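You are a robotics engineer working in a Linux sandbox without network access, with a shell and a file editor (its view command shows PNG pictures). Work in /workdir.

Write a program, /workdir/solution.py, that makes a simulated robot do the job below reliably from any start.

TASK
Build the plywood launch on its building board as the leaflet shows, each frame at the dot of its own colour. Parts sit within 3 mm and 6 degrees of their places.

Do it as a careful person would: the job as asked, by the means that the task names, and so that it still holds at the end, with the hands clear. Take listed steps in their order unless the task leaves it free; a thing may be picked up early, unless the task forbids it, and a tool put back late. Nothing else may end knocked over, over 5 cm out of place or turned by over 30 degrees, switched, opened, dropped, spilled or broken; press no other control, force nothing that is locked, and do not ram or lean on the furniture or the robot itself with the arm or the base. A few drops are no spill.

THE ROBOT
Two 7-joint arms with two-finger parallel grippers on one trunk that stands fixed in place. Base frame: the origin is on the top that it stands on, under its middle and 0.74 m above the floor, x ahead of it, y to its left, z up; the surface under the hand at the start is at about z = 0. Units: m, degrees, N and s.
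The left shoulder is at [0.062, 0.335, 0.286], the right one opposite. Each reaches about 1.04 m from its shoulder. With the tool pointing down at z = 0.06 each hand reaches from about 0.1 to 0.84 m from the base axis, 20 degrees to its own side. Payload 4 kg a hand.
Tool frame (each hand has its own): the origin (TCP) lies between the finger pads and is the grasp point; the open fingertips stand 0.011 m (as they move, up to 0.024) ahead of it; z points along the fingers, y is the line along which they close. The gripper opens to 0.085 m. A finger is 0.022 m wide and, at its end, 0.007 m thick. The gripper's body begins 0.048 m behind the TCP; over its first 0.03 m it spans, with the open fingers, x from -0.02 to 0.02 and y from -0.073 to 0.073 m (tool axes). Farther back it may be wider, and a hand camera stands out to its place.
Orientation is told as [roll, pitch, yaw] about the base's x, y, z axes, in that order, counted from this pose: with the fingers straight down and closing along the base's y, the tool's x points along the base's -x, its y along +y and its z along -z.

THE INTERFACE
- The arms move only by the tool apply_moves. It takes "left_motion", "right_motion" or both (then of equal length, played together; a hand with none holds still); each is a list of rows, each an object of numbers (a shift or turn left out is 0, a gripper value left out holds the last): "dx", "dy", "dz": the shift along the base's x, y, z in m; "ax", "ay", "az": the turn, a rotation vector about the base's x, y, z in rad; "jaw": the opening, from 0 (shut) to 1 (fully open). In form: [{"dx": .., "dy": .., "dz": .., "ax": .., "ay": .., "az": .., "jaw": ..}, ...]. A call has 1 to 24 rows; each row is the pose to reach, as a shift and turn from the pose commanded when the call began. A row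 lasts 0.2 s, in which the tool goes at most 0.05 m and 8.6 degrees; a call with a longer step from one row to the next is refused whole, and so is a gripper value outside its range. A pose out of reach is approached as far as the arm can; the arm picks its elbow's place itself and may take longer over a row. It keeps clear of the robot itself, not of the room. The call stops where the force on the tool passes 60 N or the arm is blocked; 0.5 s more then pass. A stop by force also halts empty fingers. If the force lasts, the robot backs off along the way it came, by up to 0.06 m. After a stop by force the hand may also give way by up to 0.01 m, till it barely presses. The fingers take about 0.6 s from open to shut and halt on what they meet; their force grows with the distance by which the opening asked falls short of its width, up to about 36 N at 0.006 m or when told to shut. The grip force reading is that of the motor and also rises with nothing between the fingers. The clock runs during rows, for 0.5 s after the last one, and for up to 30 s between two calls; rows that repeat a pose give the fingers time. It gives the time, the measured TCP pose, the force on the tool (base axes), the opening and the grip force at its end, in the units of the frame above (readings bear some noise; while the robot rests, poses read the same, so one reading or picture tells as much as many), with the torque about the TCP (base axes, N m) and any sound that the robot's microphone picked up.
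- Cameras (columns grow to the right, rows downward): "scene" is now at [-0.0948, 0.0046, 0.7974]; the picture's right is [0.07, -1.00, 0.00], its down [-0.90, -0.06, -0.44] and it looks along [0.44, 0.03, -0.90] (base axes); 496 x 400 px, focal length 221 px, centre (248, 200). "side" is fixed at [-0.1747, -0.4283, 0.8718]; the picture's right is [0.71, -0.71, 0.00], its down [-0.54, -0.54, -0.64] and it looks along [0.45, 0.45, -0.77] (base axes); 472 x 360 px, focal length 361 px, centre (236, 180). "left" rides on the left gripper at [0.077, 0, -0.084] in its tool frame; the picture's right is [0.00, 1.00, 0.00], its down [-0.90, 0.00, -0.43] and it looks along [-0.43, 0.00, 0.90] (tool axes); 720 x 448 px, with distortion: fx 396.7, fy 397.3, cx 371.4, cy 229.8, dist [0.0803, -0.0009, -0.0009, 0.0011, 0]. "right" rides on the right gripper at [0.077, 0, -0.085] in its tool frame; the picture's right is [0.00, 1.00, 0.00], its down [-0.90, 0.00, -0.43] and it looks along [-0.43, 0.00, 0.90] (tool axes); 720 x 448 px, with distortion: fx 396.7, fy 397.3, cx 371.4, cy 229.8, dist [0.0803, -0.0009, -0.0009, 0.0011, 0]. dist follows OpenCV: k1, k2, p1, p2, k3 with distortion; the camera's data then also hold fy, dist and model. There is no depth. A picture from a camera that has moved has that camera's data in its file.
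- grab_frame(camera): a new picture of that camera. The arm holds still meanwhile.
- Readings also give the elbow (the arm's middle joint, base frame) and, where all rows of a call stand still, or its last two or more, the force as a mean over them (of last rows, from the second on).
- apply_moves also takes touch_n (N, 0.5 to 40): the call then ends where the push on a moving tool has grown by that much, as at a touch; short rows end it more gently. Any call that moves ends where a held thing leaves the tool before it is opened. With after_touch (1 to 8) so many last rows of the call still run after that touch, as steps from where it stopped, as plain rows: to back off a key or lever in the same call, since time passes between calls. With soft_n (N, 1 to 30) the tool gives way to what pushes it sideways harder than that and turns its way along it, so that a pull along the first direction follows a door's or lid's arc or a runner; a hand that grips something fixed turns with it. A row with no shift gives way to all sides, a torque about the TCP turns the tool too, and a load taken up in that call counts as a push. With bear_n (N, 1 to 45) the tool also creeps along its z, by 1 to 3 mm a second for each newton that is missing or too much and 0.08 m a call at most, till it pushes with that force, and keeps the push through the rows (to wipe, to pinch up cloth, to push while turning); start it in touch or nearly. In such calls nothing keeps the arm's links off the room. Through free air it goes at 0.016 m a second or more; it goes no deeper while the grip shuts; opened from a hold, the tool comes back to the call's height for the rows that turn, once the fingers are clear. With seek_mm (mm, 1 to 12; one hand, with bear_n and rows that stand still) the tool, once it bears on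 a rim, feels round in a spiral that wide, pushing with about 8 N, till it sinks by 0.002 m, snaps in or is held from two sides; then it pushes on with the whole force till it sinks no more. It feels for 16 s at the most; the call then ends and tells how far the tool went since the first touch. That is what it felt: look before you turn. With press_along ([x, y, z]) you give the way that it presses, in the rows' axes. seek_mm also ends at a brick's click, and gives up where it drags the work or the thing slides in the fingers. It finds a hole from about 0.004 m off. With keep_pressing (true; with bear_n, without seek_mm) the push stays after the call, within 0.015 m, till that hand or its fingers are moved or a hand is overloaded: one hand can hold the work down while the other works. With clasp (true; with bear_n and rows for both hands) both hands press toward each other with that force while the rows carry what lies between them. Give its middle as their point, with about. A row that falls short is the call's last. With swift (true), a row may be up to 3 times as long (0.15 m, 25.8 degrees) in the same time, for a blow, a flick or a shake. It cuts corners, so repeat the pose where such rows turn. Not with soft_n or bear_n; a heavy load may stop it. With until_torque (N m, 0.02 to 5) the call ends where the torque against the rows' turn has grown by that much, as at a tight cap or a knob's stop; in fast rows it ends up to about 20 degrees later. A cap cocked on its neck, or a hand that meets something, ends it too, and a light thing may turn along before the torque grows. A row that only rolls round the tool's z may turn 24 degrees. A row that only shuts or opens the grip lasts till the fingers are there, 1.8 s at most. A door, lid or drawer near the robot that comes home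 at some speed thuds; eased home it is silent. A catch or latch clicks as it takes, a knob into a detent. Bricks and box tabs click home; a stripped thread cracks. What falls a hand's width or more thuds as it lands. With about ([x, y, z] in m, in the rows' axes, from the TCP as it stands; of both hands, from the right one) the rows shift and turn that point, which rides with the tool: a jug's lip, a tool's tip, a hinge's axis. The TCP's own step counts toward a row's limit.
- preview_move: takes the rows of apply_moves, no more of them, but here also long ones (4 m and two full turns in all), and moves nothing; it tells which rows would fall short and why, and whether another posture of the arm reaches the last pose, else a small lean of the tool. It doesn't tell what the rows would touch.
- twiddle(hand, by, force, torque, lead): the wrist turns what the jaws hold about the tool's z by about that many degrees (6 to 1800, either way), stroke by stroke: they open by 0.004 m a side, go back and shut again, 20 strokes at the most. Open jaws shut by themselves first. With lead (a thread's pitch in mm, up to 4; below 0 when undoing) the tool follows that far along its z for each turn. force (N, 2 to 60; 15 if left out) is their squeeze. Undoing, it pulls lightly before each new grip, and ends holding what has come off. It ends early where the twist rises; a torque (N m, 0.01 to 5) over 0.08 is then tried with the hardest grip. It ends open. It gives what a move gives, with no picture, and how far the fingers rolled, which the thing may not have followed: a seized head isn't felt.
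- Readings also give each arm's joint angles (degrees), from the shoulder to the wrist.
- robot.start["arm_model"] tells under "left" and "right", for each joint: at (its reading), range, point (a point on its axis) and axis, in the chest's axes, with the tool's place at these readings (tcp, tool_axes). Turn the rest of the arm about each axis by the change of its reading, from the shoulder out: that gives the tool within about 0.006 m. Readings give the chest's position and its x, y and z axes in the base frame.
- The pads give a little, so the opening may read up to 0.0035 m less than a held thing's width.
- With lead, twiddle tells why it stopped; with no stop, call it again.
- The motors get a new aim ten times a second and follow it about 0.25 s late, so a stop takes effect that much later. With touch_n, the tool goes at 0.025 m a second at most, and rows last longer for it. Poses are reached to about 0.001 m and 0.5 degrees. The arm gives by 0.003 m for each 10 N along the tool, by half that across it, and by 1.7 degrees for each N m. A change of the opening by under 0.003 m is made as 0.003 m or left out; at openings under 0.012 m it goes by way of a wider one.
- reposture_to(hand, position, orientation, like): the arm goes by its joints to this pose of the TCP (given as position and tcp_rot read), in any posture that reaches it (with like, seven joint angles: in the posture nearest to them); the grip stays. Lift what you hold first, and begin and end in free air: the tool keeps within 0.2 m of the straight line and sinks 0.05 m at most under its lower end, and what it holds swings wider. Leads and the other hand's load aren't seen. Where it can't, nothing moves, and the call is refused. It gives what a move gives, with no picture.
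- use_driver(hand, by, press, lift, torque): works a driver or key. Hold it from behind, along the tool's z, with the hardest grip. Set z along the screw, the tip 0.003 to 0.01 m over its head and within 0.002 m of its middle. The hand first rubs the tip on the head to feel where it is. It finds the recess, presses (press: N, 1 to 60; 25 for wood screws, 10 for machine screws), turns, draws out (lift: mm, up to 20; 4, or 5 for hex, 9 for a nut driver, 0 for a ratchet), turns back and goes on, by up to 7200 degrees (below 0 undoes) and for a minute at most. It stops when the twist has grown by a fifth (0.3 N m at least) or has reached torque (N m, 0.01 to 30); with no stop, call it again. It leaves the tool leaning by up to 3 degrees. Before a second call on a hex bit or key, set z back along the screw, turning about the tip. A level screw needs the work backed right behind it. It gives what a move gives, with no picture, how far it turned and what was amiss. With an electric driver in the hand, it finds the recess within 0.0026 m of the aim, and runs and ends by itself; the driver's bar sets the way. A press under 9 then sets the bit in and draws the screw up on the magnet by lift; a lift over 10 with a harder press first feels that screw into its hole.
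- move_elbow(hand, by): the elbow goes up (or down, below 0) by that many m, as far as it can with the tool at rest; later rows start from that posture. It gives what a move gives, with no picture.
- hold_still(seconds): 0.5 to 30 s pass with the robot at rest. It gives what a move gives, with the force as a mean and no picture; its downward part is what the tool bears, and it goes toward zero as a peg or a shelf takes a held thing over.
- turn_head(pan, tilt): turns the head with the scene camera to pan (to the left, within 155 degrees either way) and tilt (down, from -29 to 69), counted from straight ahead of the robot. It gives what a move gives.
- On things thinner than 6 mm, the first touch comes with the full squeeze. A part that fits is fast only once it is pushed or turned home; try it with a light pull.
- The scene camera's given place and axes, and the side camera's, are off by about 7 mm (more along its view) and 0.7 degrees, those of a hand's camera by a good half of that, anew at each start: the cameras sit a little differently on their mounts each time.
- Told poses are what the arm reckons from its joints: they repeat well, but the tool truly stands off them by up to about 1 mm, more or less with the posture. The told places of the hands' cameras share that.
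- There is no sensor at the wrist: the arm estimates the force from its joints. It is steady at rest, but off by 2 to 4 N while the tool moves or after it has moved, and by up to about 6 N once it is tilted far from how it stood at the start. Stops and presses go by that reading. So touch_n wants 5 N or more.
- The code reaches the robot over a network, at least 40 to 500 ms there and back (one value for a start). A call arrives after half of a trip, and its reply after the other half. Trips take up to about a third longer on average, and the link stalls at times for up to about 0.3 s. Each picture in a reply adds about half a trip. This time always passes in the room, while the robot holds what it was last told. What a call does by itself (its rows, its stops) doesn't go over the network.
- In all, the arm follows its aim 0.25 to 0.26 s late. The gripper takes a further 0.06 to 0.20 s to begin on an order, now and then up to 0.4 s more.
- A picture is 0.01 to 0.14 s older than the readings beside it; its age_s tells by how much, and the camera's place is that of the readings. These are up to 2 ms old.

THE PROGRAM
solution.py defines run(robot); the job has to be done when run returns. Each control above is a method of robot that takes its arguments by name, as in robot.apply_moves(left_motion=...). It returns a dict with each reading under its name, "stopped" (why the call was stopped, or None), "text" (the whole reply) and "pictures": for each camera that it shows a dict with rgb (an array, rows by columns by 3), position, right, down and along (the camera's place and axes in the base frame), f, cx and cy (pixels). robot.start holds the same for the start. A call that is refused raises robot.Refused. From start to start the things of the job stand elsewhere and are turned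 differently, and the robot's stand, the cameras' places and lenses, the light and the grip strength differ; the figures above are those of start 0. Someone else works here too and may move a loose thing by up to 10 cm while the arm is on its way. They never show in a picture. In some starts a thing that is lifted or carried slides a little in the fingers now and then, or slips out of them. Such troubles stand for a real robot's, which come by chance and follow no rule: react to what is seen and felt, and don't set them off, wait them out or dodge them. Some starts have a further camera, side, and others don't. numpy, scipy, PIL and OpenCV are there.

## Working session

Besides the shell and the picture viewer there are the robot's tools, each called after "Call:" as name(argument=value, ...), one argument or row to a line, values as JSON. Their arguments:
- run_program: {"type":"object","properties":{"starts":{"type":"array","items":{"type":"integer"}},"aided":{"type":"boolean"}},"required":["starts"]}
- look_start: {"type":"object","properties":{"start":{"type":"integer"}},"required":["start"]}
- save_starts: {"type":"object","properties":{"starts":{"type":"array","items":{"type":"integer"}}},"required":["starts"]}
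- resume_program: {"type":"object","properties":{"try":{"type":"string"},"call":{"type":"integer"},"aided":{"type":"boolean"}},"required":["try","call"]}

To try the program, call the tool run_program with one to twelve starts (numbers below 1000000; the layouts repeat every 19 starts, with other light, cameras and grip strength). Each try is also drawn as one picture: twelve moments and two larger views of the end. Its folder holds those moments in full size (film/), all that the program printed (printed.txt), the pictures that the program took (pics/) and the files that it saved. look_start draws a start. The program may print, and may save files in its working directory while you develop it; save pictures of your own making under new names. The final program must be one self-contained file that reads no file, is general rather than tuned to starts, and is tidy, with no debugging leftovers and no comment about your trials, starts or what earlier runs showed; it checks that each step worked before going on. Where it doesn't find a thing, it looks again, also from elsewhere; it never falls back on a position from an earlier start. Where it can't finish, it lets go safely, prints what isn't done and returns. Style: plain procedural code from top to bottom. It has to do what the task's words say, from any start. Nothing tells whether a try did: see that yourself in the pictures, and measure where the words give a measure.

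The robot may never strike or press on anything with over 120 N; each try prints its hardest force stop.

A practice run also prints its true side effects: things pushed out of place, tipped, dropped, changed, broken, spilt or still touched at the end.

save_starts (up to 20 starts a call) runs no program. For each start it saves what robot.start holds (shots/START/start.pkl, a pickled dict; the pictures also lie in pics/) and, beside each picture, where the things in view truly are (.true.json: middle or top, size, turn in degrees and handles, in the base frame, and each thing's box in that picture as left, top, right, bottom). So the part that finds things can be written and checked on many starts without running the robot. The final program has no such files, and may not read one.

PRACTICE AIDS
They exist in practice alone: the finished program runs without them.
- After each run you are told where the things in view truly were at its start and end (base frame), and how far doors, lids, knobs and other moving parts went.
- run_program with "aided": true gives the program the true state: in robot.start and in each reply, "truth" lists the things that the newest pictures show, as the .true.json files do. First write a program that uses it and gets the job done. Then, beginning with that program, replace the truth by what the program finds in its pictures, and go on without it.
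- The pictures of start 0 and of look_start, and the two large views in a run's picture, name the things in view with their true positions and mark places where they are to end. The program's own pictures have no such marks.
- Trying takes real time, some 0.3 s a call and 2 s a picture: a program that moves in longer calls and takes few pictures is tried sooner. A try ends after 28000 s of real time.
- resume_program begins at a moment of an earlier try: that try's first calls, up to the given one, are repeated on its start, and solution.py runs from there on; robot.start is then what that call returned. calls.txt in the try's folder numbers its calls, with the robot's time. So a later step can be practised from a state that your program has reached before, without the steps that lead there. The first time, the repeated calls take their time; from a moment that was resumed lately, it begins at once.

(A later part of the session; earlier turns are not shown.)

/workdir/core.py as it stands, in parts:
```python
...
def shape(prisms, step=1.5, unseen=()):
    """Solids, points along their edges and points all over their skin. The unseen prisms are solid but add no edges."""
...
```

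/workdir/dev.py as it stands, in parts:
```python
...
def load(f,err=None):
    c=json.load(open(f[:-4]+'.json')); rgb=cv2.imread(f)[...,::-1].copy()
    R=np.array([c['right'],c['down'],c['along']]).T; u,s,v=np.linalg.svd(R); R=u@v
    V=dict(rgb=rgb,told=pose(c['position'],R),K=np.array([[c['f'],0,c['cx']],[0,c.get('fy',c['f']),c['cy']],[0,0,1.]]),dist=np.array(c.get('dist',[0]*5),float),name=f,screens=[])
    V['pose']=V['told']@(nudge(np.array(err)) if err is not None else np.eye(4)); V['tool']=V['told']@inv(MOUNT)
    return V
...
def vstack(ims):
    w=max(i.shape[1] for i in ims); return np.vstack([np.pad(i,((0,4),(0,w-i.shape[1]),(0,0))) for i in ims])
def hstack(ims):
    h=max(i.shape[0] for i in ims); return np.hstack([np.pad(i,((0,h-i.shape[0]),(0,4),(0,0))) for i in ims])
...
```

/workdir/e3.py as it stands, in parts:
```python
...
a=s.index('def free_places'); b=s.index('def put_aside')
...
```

View /workdir/view/a.png

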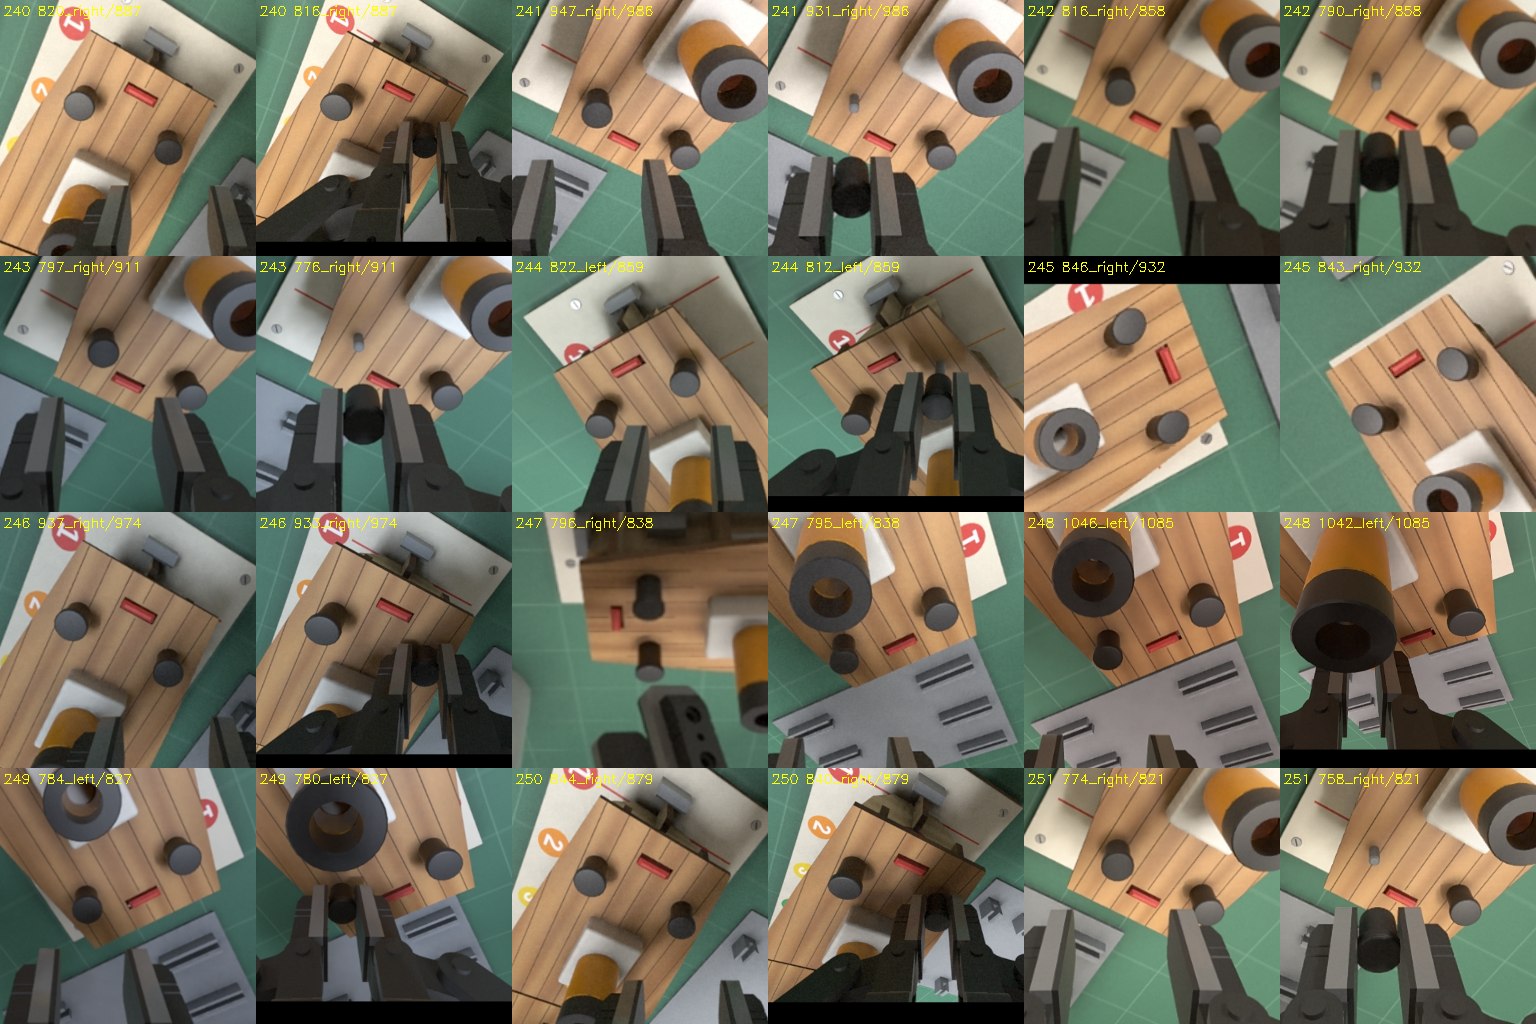

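```bash
cd /workdir && cat > chk2.py <<'E'
import sys,glob,os,cv2,json,re,numpy as np
def proj(c,p):
    d=np.array(p)-np.array(c['position']); z=d@np.array(c['along'])
    return np.array([c['cx']+c['f']*(d@np.array(c['right']))/z,c['cy']+c['f']*(d@np.array(c['down']))/z]),z
def pics(s): return sorted(glob.glob('runs/032_start%d/pics/*.png'%s),key=lambda f:int(os.path.basename(f).split('_')[0]))
ims=[]
def add(f,s):
    im=cv2.imread(f); im=(255*(im/255.)**.75).astype(np.uint8); im=cv2.resize(im,(480,299),interpolation=cv2.INTER_AREA)
    cv2.putText(im,'%d %s'%(s,os.path.basename(f)[:-4]),(3,15),0,.5,(0,255,255),1); ims.append(im)
got=[]
for f in pics(245):
    n=int(os.path.basename(f).split('_')[0])
    if 'scene' in f or 'side' in f or not 360<n<560: continue
    c=json.load(open(f[:-4]+'.json')); uv,z=proj(c,[.19,.055,.045])
    if .05<z<.3 and 150<uv[0]<570 and 70<uv[1]<300: got.append(f)
print(len(got))
for i in np.linspace(0,len(got)-1,6).astype(int): add(got[i],245)
fs=[f for f in pics(240) if 'scene' not in f and 'side' not in f][-6:]
for f in fs: add(f,240)
cv2.imwrite('view/a.png',np.vstack([np.hstack(ims[i:i+3]) for i in range(0,len(ims),3)]))
E
OMP_NUM_THREADS=1 python3 chk2.py; tail -45 runs/032_start240/calls.txt | cut -c1-200; grep -n "seem to sit" -B32 -A14 solution.py | sed -n 1,140p
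```

```text
16
786 1446.8 s grab_frame
787 1449.6 s apply_moves
788 1450.5 s apply_moves
789 1451.4 s apply_moves
790 1452.3 s apply_moves
791 1452.5 s grab_frame
792 1452.9 s grab_frame
793 1456.0 s apply_moves
794 1456.9 s apply_moves
795 1457.8 s apply_moves
796 1458.0 s grab_frame
797 1458.4 s grab_frame
798 1460.8 s apply_moves
799 1461.7 s apply_moves
800 1462.6 s apply_moves
801 1465.2 s apply_moves
802 1465.4 s grab_frame
803 1465.8 s grab_frame
804 1468.7 s apply_moves
805 1471.1 s apply_moves
806 1471.3 s grab_frame
807 1471.7 s grab_frame
808 1478.2 s reposture_to
809 1479.7 s reposture_to
810 1481.4 s apply_moves
811 1481.6 s grab_frame
812 1486.0 s reposture_to
813 1492.2 s reposture_to
814 1493.2 s apply_moves
815 1493.4 s grab_frame
816 1503.2 s reposture_to
817 1504.3 s apply_moves
818 1504.5 s grab_frame
819 1538.3 s reposture_to
820 1543.0 s reposture_to
821 1544.1 s apply_moves
822 1544.3 s grab_frame
823 1549.2 s reposture_to
824 1554.3 s reposture_to
825 1555.4 s apply_moves
826 1555.6 s grab_frame
827 1563.0 s reposture_to
828 1564.1 s apply_moves
829 1564.3 s grab_frame
830 1595.8 s reposture_to
2340-        raise Trouble(f"the {kind} needs another grip")
2341-    turned = inv(seat_of(thing)) @ seat
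2342-    travel(hand, shift(z=HOVER) @ seat @ inv(thing["in hand"]), angles)
2343-    watch(hand)
2344-    check_frames(hand)
2345-    for _ in range(4):
2346-        measure_hovering(hand)
2347-        move_freely(hand, shift(z=(clear + 10) * MM) @ aim(hand, seat_of(thing) @ turned), 0.02)
2348-        for _ in range(3):
2349-            move_exactly(hand, shift(z=(entry + 3) * MM) @ aim(hand, seat_of(thing) @ turned))
2350-            measure(hand)
2351-            miss = six_of(inv(aim(hand, seat_of(thing) @ turned) @ thing["in hand"]) @ held_pose(hand))
2352-            if length(miss[:2]) < 0.001 and length(miss[3:]) < 0.015:
2353-                break
2354-        move_exactly(hand, shift(z=(entry + 2) * MM) @ aim(hand, seat_of(thing) @ turned))
2355-        goal = aim(hand, seat_of(thing) @ turned)
2356-        move(hand, shift(z=-0.003) @ goal, 0.002, touch_n=10)
2357-        measure(hand)
2358-        gap = (inv(seat_of(thing)) @ held_pose(hand))[2, 3]
2359-        if gap < slack * MM:
2360-            break
2361-        move_freely(hand, shift(z=HOVER - gap) @ tool_pose(hand), 0.01)
2362-    else:
2363-        thing["jammed"] = True
2364-        raise Trouble(f"the {kind} didn't go home")
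2365-    note_pose(thing, held_pose(hand), leeway(kind))
2366-    let_go(hand, wide)
2367-    views = boat_views(thing, thing["pose"])
2368-    thing["pose"], share = refit(thing, views, [], [0.002] * 3 + [0] * 3)
2369-    thing["home"] = share > 0.5 and sits_home(thing)
2370-    if not thing["home"]:
2371-        lose_track(thing, thing["pose"], True)
2372:        raise Trouble(f"the {kind} doesn't seem to sit in its place")
2373-    park(other(hand))
2374-
2375-
2376-# ---------------------------------------------------------------- the job
2377-
2378-TRIES = 12
2379-
2380-
2381-def build(thing):
2382-    """One try at the next part."""
2383-    thing["tries"] += 1
2384-    for hand in list(cell["held"]):
2385-        put_aside(hand)
2386-    if thing.pop("jammed", False):
```

View /workdir/view/a.png

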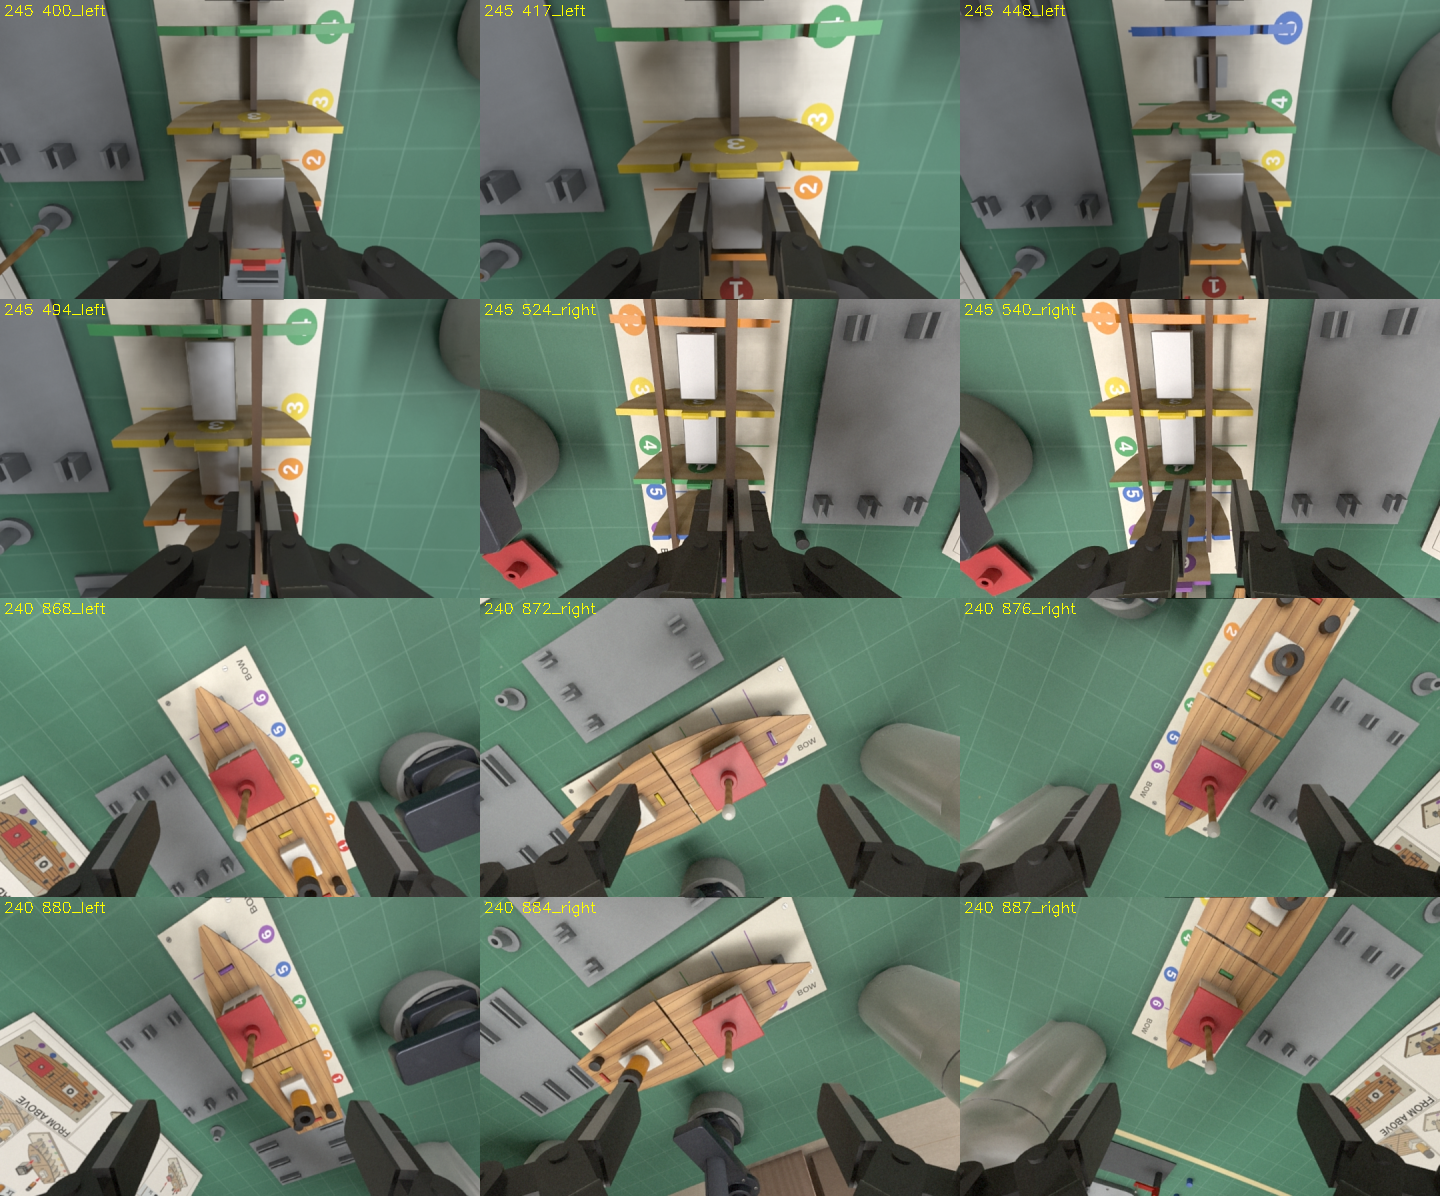

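```bash
cd /workdir && cmp solution.py runs/032_start240/solution.py && cmp solution.py old/c14/solution.py && cat > solution.py <<'E'
def run(robot):
    for t in robot.start.get("truth", []):
        print({k: v for k, v in t.items() if k != "box"})
    for cam in ("right", "left"):
        for t in robot.grab_frame(camera=cam).get("truth", []):
            if any(w in str(t) for w in ("mast", "bollard", "roof")):
                print(cam, t)
E
```

```text
(no output)
```

Call:
resume_program(
  try="032_start240",
  call=829,
  aided=true,
)

```text
start 240: the program ran to its end; ended at 1565 s after 2 calls; force stops 0; side effects: none; picture: runs/033_start240/film.png
truly, at the start (base frame, m): plywood keel middle [0.395, -0.083, 0.035], turned -90.0 degrees; red dot frame middle [0.185, 0.255, 0.039], turned -90.0 degrees; orange dot frame middle [0.315, 0.15, 0.035], turned -90.0 degrees; yellow dot frame middle [0.315, 0.203, 0.039], turned -90.0 degrees; green dot frame middle [0.185, 0.15, 0.039], turned -90.0 degrees; blue dot frame middle [0.315, 0.255, 0.035], turned -90.0 degrees; purple dot frame middle [0.185, 0.203, 0.039], turned -90.0 degrees; ballast saddle middle [0.562, 0.237, 0.011], turned -163.0 degrees; ballast saddle middle [0.216, 0.325, 0.011], turned -58.0 degrees; deck stringer middle [0.423, -0.053, 0.008], turned -94.0 degrees; deck stringer middle [0.35, -0.08, 0.015], turned -90.0 degrees; aft deck middle [0.283, -0.339, 0.016], turned -126.0 degrees; fore deck middle [0.499, -0.367, 0.009], turned -94.0 degrees; wheelhouse middle [0.062, -0.224, 0.022], turned -123.0 degrees; wheelhouse roof middle [0.072, -0.433, 0.012], turned 4.0 degrees; ship funnel middle [0.408, 0.216, 0.021], turned 172.0 degrees
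truly, at the end (base frame, m): plywood keel middle [0.19, -0.083, 0.043], turned -90.0 degrees; red dot frame middle [0.19, 0.055, 0.046], turned -89.0 degrees; orange dot frame middle [0.19, 0.005, 0.043], turned 90.0 degrees; yellow dot frame middle [0.19, -0.045, 0.047], turned 90.0 degrees; green dot frame middle [0.19, -0.095, 0.046], turned -90.0 degrees; blue dot frame middle [0.19, -0.145, 0.043], turned 90.0 degrees; purple dot frame middle [0.19, -0.192, 0.046], turned 90.0 degrees; ballast saddle middle [0.19, -0.071, 0.045], turned 90.0 degrees; ballast saddle middle [0.19, -0.021, 0.045], turned -90.0 degrees; deck stringer middle [0.212, -0.045, 0.066], turned -90.0 degrees; deck stringer middle [0.168, -0.045, 0.066], turned -90.0 degrees; aft deck middle [0.191, 0.001, 0.09], turned -89.0 degrees; fore deck middle [0.19, -0.155, 0.083], turned -90.0 degrees; wheelhouse middle [0.19, -0.137, 0.1], turned -90.0 degrees; wheelhouse roof middle [0.19, -0.137, 0.127], turned 90.0 degrees; ship funnel middle [0.191, -0.009, 0.113], turned 112.0 degrees
, 'foot_top_z': [0.012, 0.074]}
{'name': 'red dot frame', 'centre': [0.19, 0.055, 0.046], 'size': [0.004, 0.07, 0.069], 'yaw': -89.0, 'tilt': 0, 'foot_top_z': [0.012, 0.081]}
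{'name': 'orange dot frame', 'centre': [0.19, 0.005, 0.043], 'size': [0.004, 0.085, 0.062], 'yaw': 90.0, 'tilt': 0, 'foot_top_z': [0.012, 0.074]}
{'name': 'yellow dot frame', 'centre': [0.19, -0.045, 0.047], 'size': [0.004, 0.098, 0.069], 'yaw': 90.0, 'tilt': 0, 'foot_top_z': [0.012, 0.081]}
{'name': 'green dot frame', 'centre': [0.19, -0.095, 0.046], 'size': [0.004, 0.092, 0.069], 'yaw': -90.0, 'tilt': 0, 'foot_top_z': [0.012, 0.081]}
{'name': 'blue dot frame', 'centre': [0.19, -0.145, 0.043], 'size': [0.004, 0.077, 0.062], 'yaw': 90.0, 'tilt': 0, 'foot_top_z': [0.012, 0.074]}
{'name': 'purple dot frame', 'centre': [0.19, -0.192, 0.046], 'size': [0.004, 0.046, 0.069], 'yaw': 90.0, 'tilt': 0, 'foot_top_z': [0.012, 0.081]}
{'name': 'ballast saddle', 'centre': [0.19, -0.071, 0.045], 'size': [0.04, 0.024, 0.022], 'yaw': 90.0, 'tilt': 0, 'foot_top_z': [0.034, 0.056]}
{'name': 'ballast saddle', 'centre': [0.19, -0.021, 0.045], 'size': [0.04, 0.024, 0.022], 'yaw': -90.0, 'tilt': 0, 'foot_top_z': [0.034, 0.056]}
{'name': 'deck stringer', 'centre': [0.212, -0.045, 0.066], 'size': [0.226, 0.004, 0.015], 'yaw': -90.0, 'tilt': 0, 'foot_top_z': [0.059, 0.074]}
{'name': 'deck stringer', 'centre': [0.168, -0.045, 0.066], 'size': [0.226, 0.004, 0.015], 'yaw': -90.0, 'tilt': 0, 'foot_top_z': [0.059, 0.074]}
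{'name': 'aft deck', 'centre': [0.191, 0.001, 0.09], 'size': [0.139, 0.104, 0.032], 'yaw': -89.0, 'tilt': 0, 'foot_top_z': [0.074, 0.106]}
{'name': 'fore deck', 'centre': [0.19, -0.155, 0.083], 'size': [0.167, 0.104, 0.018], 'yaw': -90.0, 'tilt': 0, 'foot_top_z': [0.074, 0.092]}
{'name': 'wheelhouse', 'centre': [0.19, -0.137, 0.1], 'size': [0.05, 0.044, 0.044], 'yaw': -90.0, 'tilt': 0, 'foot_top_z': [0.078, 0.122]}
{'name': 'wheelhouse roof', 'centre': [0.19, -0.137, 0.127], 'size': [0.057, 0.051, 0.024], 'yaw': 90.0, 'tilt': 0, 'foot_top_z': [0.115, 0.139]}
{'name': 'ship funnel', 'centre': [0.191, -0.009, 0.113], 'size': [0.024, 0.024, 0.042], 'yaw': 112.0, 'tilt': 0, 'foot_top_z': [0.092, 0.134]}
right {'name': 'wheelhouse roof', 'centre': [0.19, -0.137, 0.127], 'size': [0.057, 0.051, 0.024], 'yaw': 90.0, 'tilt': 0, 'foot_top_z': [0.115, 0.139]}
left {'name': 'wheelhouse roof', 'centre': [0.19, -0.137, 0.127], 'size': [0.057, 0.051, 0.024], 'yaw': 90.0, 'tilt': 0, 'foot_top_z': [0.115, 0.139]}
```

```bash
cd /workdir && cp solution.py probe_truth.py && cp old/c14/solution.py solution.py && cmp solution.py runs/032_start240/solution.py && echo restored
```

```text
restored
```

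```bash
cd /workdir && grep -n -i "mast" solution.py | head -30; python3 - <<'E'
import json,glob,os
f=sorted(glob.glob('runs/032_start240/pics/*_right.json'),key=lambda f:int(os.path.basename(f).split('_')[0]))[-1]
print(open(f).read())
E
sed -n '/^def sits_home/,/^def /p' solution.py
```

```text
327:    "mast stand": shape([prism([ring(14)], 0, 4), prism([ring(7)], 4, 22)]),
348:    "mast": shape([prism([ring(4.3)], 70.2, 77.4), prism([ring(2.9)], 0, 70.2)], 1),
355:            ("roof", 191, 0, 115), ("bollard", 15, -24, 78), ("bollard", 15, 24, 78), ("mast", 191, 0, 127)])
364:    "bollard": (0, 12, 12, "aft deck", 3.6), "mast": (0, 12, 12, "roof", 3.6),
380:    "mast": [(0, 0, 62, None, 8.6, 0)],
396:    "mast": [("y", -4.3, 4.3), ("y", -2.9, 2.9)],
1117:    "keel rack": ("not green", 4, 180), "frame rack": ("not green", 4, 180), "mast stand": ("not green", 4, 0),
1121:    "saddle": ("light", 22, 180), "funnel": ("black", 42, 0), "bollard": ("black", 15, 0), "mast": ("light", 76, 0),
1236:    if kind == "mast":
1237:        places += [(merit, T @ rests[0]) for merit, T in likely_places("mast stand", np.eye(4), views, known, middle, np.array(reach))]
1261:    "board": ["cream", "shade"], "keel rack": ["grey"], "frame rack": ["grey"], "mast stand": ["grey"],
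1265:    "roof": ["red"], "funnel": ["ochre", "black"], "bollard": ["black"], "mast": ["planks", "white"],
1268:MARKS = {**{colour + " frame": (43, colour) for colour in STATIONS}, "funnel": (38, "black"), "mast": (74, "white")}
1518:    return [shift(z=0.004 if kind in ("keel", "stringer", "mast") or kind.endswith("frame") else 0)]
1563:    if thing["kind"] == "mast":
1564:        stand = SHAPES["mast stand"]
1795:    return kind not in ("keel", "mast") and not kind.endswith("frame") and tilt(grip) > 130 and bench_room(grip, width) > 0.0012
1948:    if kind == "mast" and share < 0.6 and not thing["fallen"]:  # It may lean in its stand.
{"position": [0.1347, -0.037, 0.3615], "right": [0.8675, 0.4974, -0.001], "down": [0.4297, -0.7484, 0.5053], "along": [0.2506, -0.4388, -0.863], "f": 396.7, "cx": 371.4, "cy": 229.8, "fy": 397.3, "dist": [0.0803, -0.0009, -0.0009, 0.0011, 0], "model": "radial", "age_s": 0.034}
def sits_home(thing):
    """Whether a part's pose is that of its place. A frame may be more askew, as it is set square before its deck goes on."""
    off = inv(seat_of(thing)) @ thing["pose"]
    return (length(off[:3, 3]) < 0.0026 and off[2, 3] < FITS[thing["kind"]][4] * MM and tilt(off) < 5
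            and abs(twist(thing)) < (12 if thing["kind"].endswith("frame") else 5))


def frames_under(thing):
```

```bash
cd /workdir && cat > chk3.py <<'E'
"""Mast tip relative to the roof's true place, from the last hand pictures (camera error taken out on the roof's outline)."""
import sys,glob,os,cv2,json,numpy as np
from scipy.optimize import least_squares
ROOF={240:(.19,-.137),241:(.191,-.087),242:(.191,-.136),243:(.24,.013),244:(.292,.064),245:(.19,-.037),246:(.291,-.136),247:(.241,.014),248:(.289,.063),249:(.29,-.035),250:(.29,-.133),251:(.291,-.086)}
def proj(c,P):
    R=np.array([c['right'],c['down'],c['along']]); Q=(np.atleast_2d(P)-c['position'])@R.T
    K=np.array([[c['f'],0,c['cx']],[0,c['fy'],c['cy']],[0,0,1]])
    return cv2.projectPoints(Q,np.zeros(3),np.zeros(3),K,np.array(c['dist'],float))[0][:,0],Q[0,2]
tiles=[]
for s,(x,y) in ROOF.items():
    fs=sorted(glob.glob('runs/032_start%d/pics/*.png'%s),key=lambda f:int(os.path.basename(f).split('_')[0]))
    fs=[f for f in fs if 'scene' not in f and 'side' not in f][-2:]
    for f in fs:
        c=json.load(open(f[:-4]+'.json')); im=cv2.imread(f); im=(255*(im/255.)**.75).astype(np.uint8)
        S=4; big=cv2.resize(im,None,fx=S,fy=S,interpolation=cv2.INTER_CUBIC)
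        def ring(z,r,col):
            a=np.linspace(0,2*np.pi,40); uv,_=proj(c,np.c_[x+r*np.cos(a),y+r*np.sin(a),np.full(40,z)])
            cv2.polylines(big,[((uv+.5)*S).astype(np.int32)],True,col,1,cv2.LINE_AA)
        ring(.139,.0065,(0,255,255)); ring(.2044,.0043,(255,0,0)); ring(.1972,.0043,(255,0,0))
        uv,z=proj(c,[x,y,.17]); r=int(400*.05/z*S); big=cv2.copyMakeBorder(big,1500,1500,1500,1500,0)
        u,v=(uv[0]*S+1500).astype(int); t=cv2.resize(big[v-r:v+r,u-r:u+r],(256,256),interpolation=cv2.INTER_AREA)
        cv2.putText(t,'%d %s'%(s,os.path.basename(f)[:-4]),(3,15),0,.45,(0,255,255),1); tiles.append(t)
cv2.imwrite('view/a.png',np.vstack([np.hstack(tiles[i:i+6]) for i in range(0,24,6)]))
# 240: all six free views, tip by the white blob, each camera's error by the red roof's centroid
x,y=ROOF[240]
fs=sorted(glob.glob('runs/032_start240/pics/*.png'),key=lambda f:int(os.path.basename(f).split('_')[0]))
obs=[]
for f in [f for f in fs if 'scene' not in f and 'side' not in f][-6:]:
    c=json.load(open(f[:-4]+'.json')); im=cv2.imread(f); hsv=cv2.cvtColor(im,cv2.COLOR_BGR2HSV)
    H,W=im.shape[:2]; V,U=np.mgrid[:H,:W]
    uv,_=proj(c,[x,y,.2008]); m=(hsv[...,1]<55)&(hsv[...,2]>110)&(np.hypot(U-uv[0,0],V-uv[0,1])<22)
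    n,l,st,cen=cv2.connectedComponentsWithStats(m.astype(np.uint8)); i=1+np.argmax(st[1:,4]); tip=cen[i]
    cor=np.array([[x+a*.0255,y+b*.0285,z] for a in(-1,1) for b in(-1,1) for z in(.122,.126)])
    hull=cv2.convexHull(proj(c,cor)[0].astype(np.float32)); M=cv2.moments(hull); want=np.array([M['m10'],M['m01']])/M['m00']
    m=((hsv[...,0]<5)|(hsv[...,0]>170))&(hsv[...,1]>90)&(np.hypot(U-want[0],V-want[1])<75)
    n,l,st2,_=cv2.connectedComponentsWithStats(m.astype(np.uint8)); j=1+np.argmax(st2[1:,4])
    M=cv2.moments(cv2.convexHull(np.argwhere(l==j)[:,::-1].astype(np.float32))); seen=np.array([M['m10'],M['m01']])/M['m00']
    print(os.path.basename(f),'tip area',st[i,4],'tip off',(tip-uv[0]).round(1),'roof off',(seen-want).round(1))
    obs.append((c,tip-(seen-want)))
r=least_squares(lambda p:np.concatenate([proj(c,p)[0][0]-t for c,t in obs]),[x,y,.2],loss='soft_l1',f_scale=1.5)
print('tip minus its place, mm',((r.x-[x,y,.2008])*1000).round(1),'rms px',np.sqrt(np.mean(r.fun**2)).round(1))
E
OMP_NUM_THREADS=1 python3 chk3.py
```

```text
868_left.png tip area 420 tip off [-8.7  1.6] roof off [ 1.4 -0.2]
872_right.png tip area 62 tip off [ -0.5 -19.5] roof off [  0.8 -13.1]
876_right.png tip area 520 tip off [  1.1 -11.8] roof off [  0.9 -12.8]
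880_left.png tip area 301 tip off [-7.1  1.5] roof off [1.4 0.6]
884_right.png tip area 144 tip off [ -0.7 -17.2] roof off [  0.6 -10.6]
887_right.png tip area 384 tip off [  2.7 -10.7] roof off [ 0.6 -8.7]
tip minus its place, mm [ 2.6 -0.6 -1.4] rms px 2.4
```

View /workdir/view/a.png

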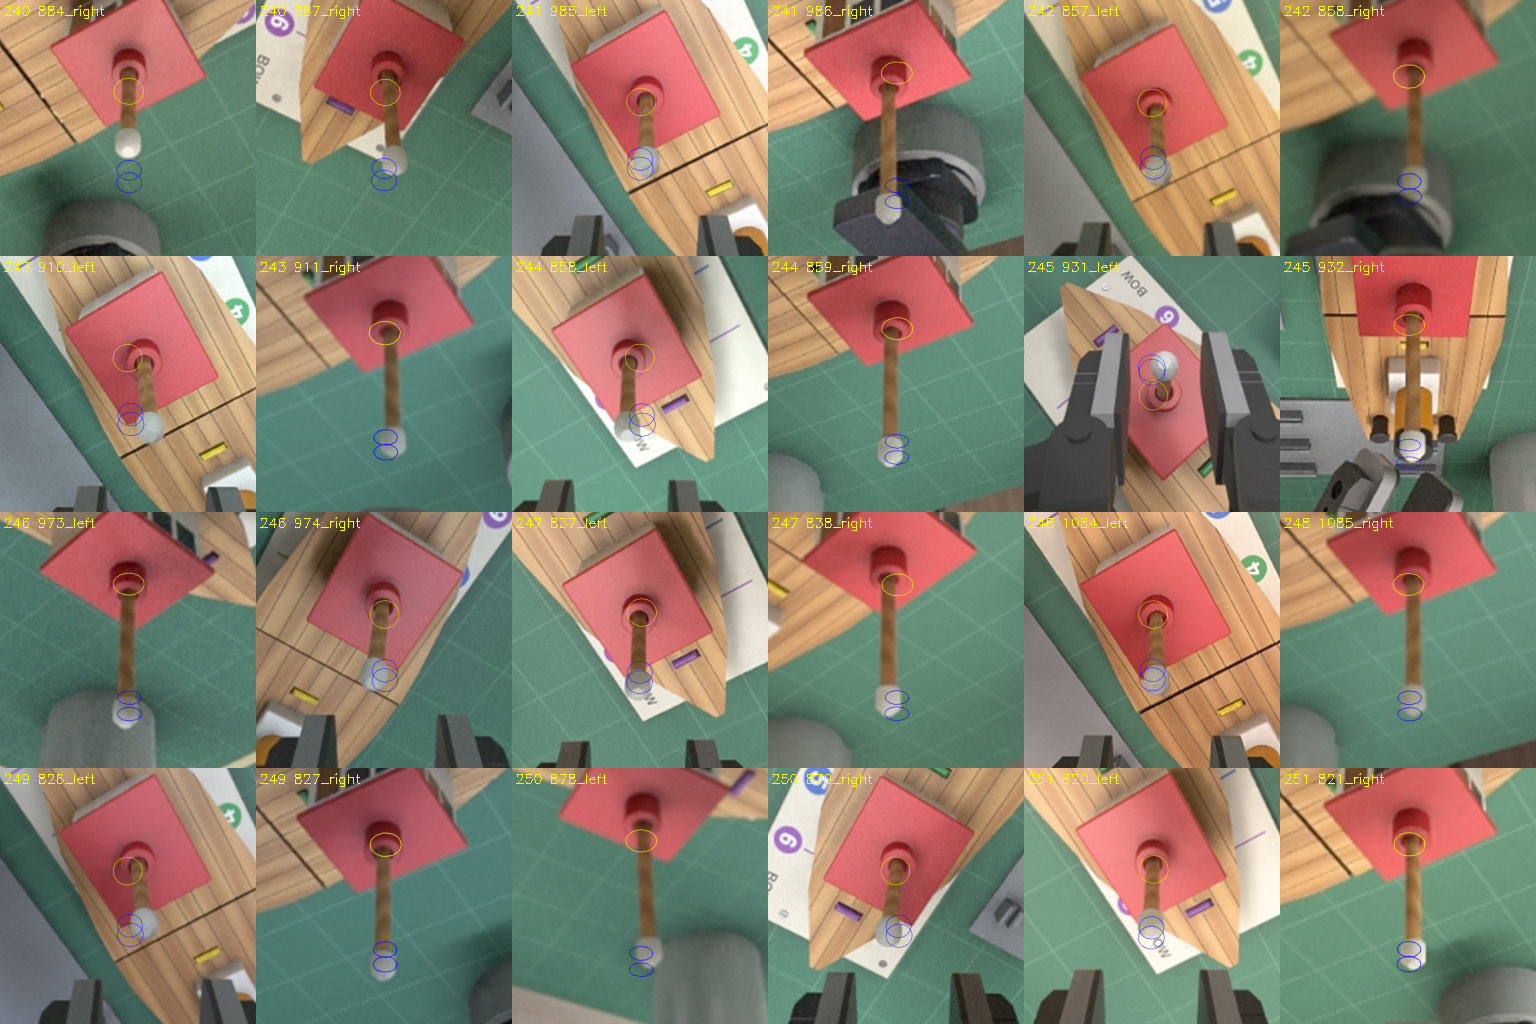

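```bash
cd /workdir && cmp solution.py runs/032_start251/solution.py && echo same && grep -n -E "^(import|from) " solution.py; grep -n -i -E "truth|open\(|np\.(load|save)|imread|imwrite|debug|practice|earlier run|trial|TODO" solution.py; grep -n "print(" solution.py; sed -n 1,16p solution.py; sed -n '/^def run/,$p' solution.py; cat runs/032_start*/printed.txt | sort | uniq -c | sort -rn
```

```text
same
6:import functools
7:import heapq
8:import itertools
10:import cv2
11:import numpy as np
12:from scipy.optimize import least_squares
13:from scipy.spatial import ConvexHull
14:from scipy.spatial.distance import cdist
15:from scipy.spatial.transform import Rotation
569:            print(trouble)
2426:    print("Not fitted: " + ", ".join(missing) if missing else "The launch is built.")
"""Builds the plywood launch on its building board, part by part in the leaflet's order.

The hands' cameras find the parts by laying their shapes on the edges in the pictures. One hand fits a part while the
other watches from the side. A part that has been moved, has slipped or doesn't sit right is looked for and taken anew.
"""
import functools
import heapq
import itertools

import cv2
import numpy as np
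from scipy.optimize import least_squares
from scipy.spatial import ConvexHull
from scipy.spatial.distance import cdist
from scipy.spatial.transform import Rotation

def run(robot):
    cell.update(robot=robot, start=robot.start, reading=robot.start, mount={}, mat={}, held={}, parked={}, fixtures=[], leaflets=[],
                things=[{"kind": kind, "seat": shift(x * MM, y * MM, z * MM), "pose": None, "last": None, "home": False,
                         "fallen": False, "tries": 0, "failed": []} for kind, x, y, z in BUILD])
    if attempt(2, survey):
        while next_part() and next_part()["tries"] < TRIES:
            attempt(1, build, next_part())
        attempt(3, clear_hands)
    missing = [thing["kind"] for thing in cell["things"] if not thing["home"]]
    print("Not fitted: " + ", ".join(missing) if missing else "The launch is built.")
     12 The launch is built.
      2 the yellow frame slipped out of the fingers
      2 the saddle needs another grip
      2 the right arm has no clear way
      2 the mast slipped out of the fingers
      1 the wheelhouse slipped out of the fingers
      1 the wheelhouse isn't where it was
      1 the saddle slipped out of the fingers
      1 the saddle isn't where it was
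      1 the roof wasn't seen in the hand
      1 the purple frame doesn't seem to sit in its place
      1 the mast doesn't seem to sit in its place
      1 the funnel isn't where it was
      1 the fore deck slipped out of the fingers
      1 the bollard slipped out of the fingers
      1 the bollard needs another grip
      1 the blue frame slipped out of the fingers
```

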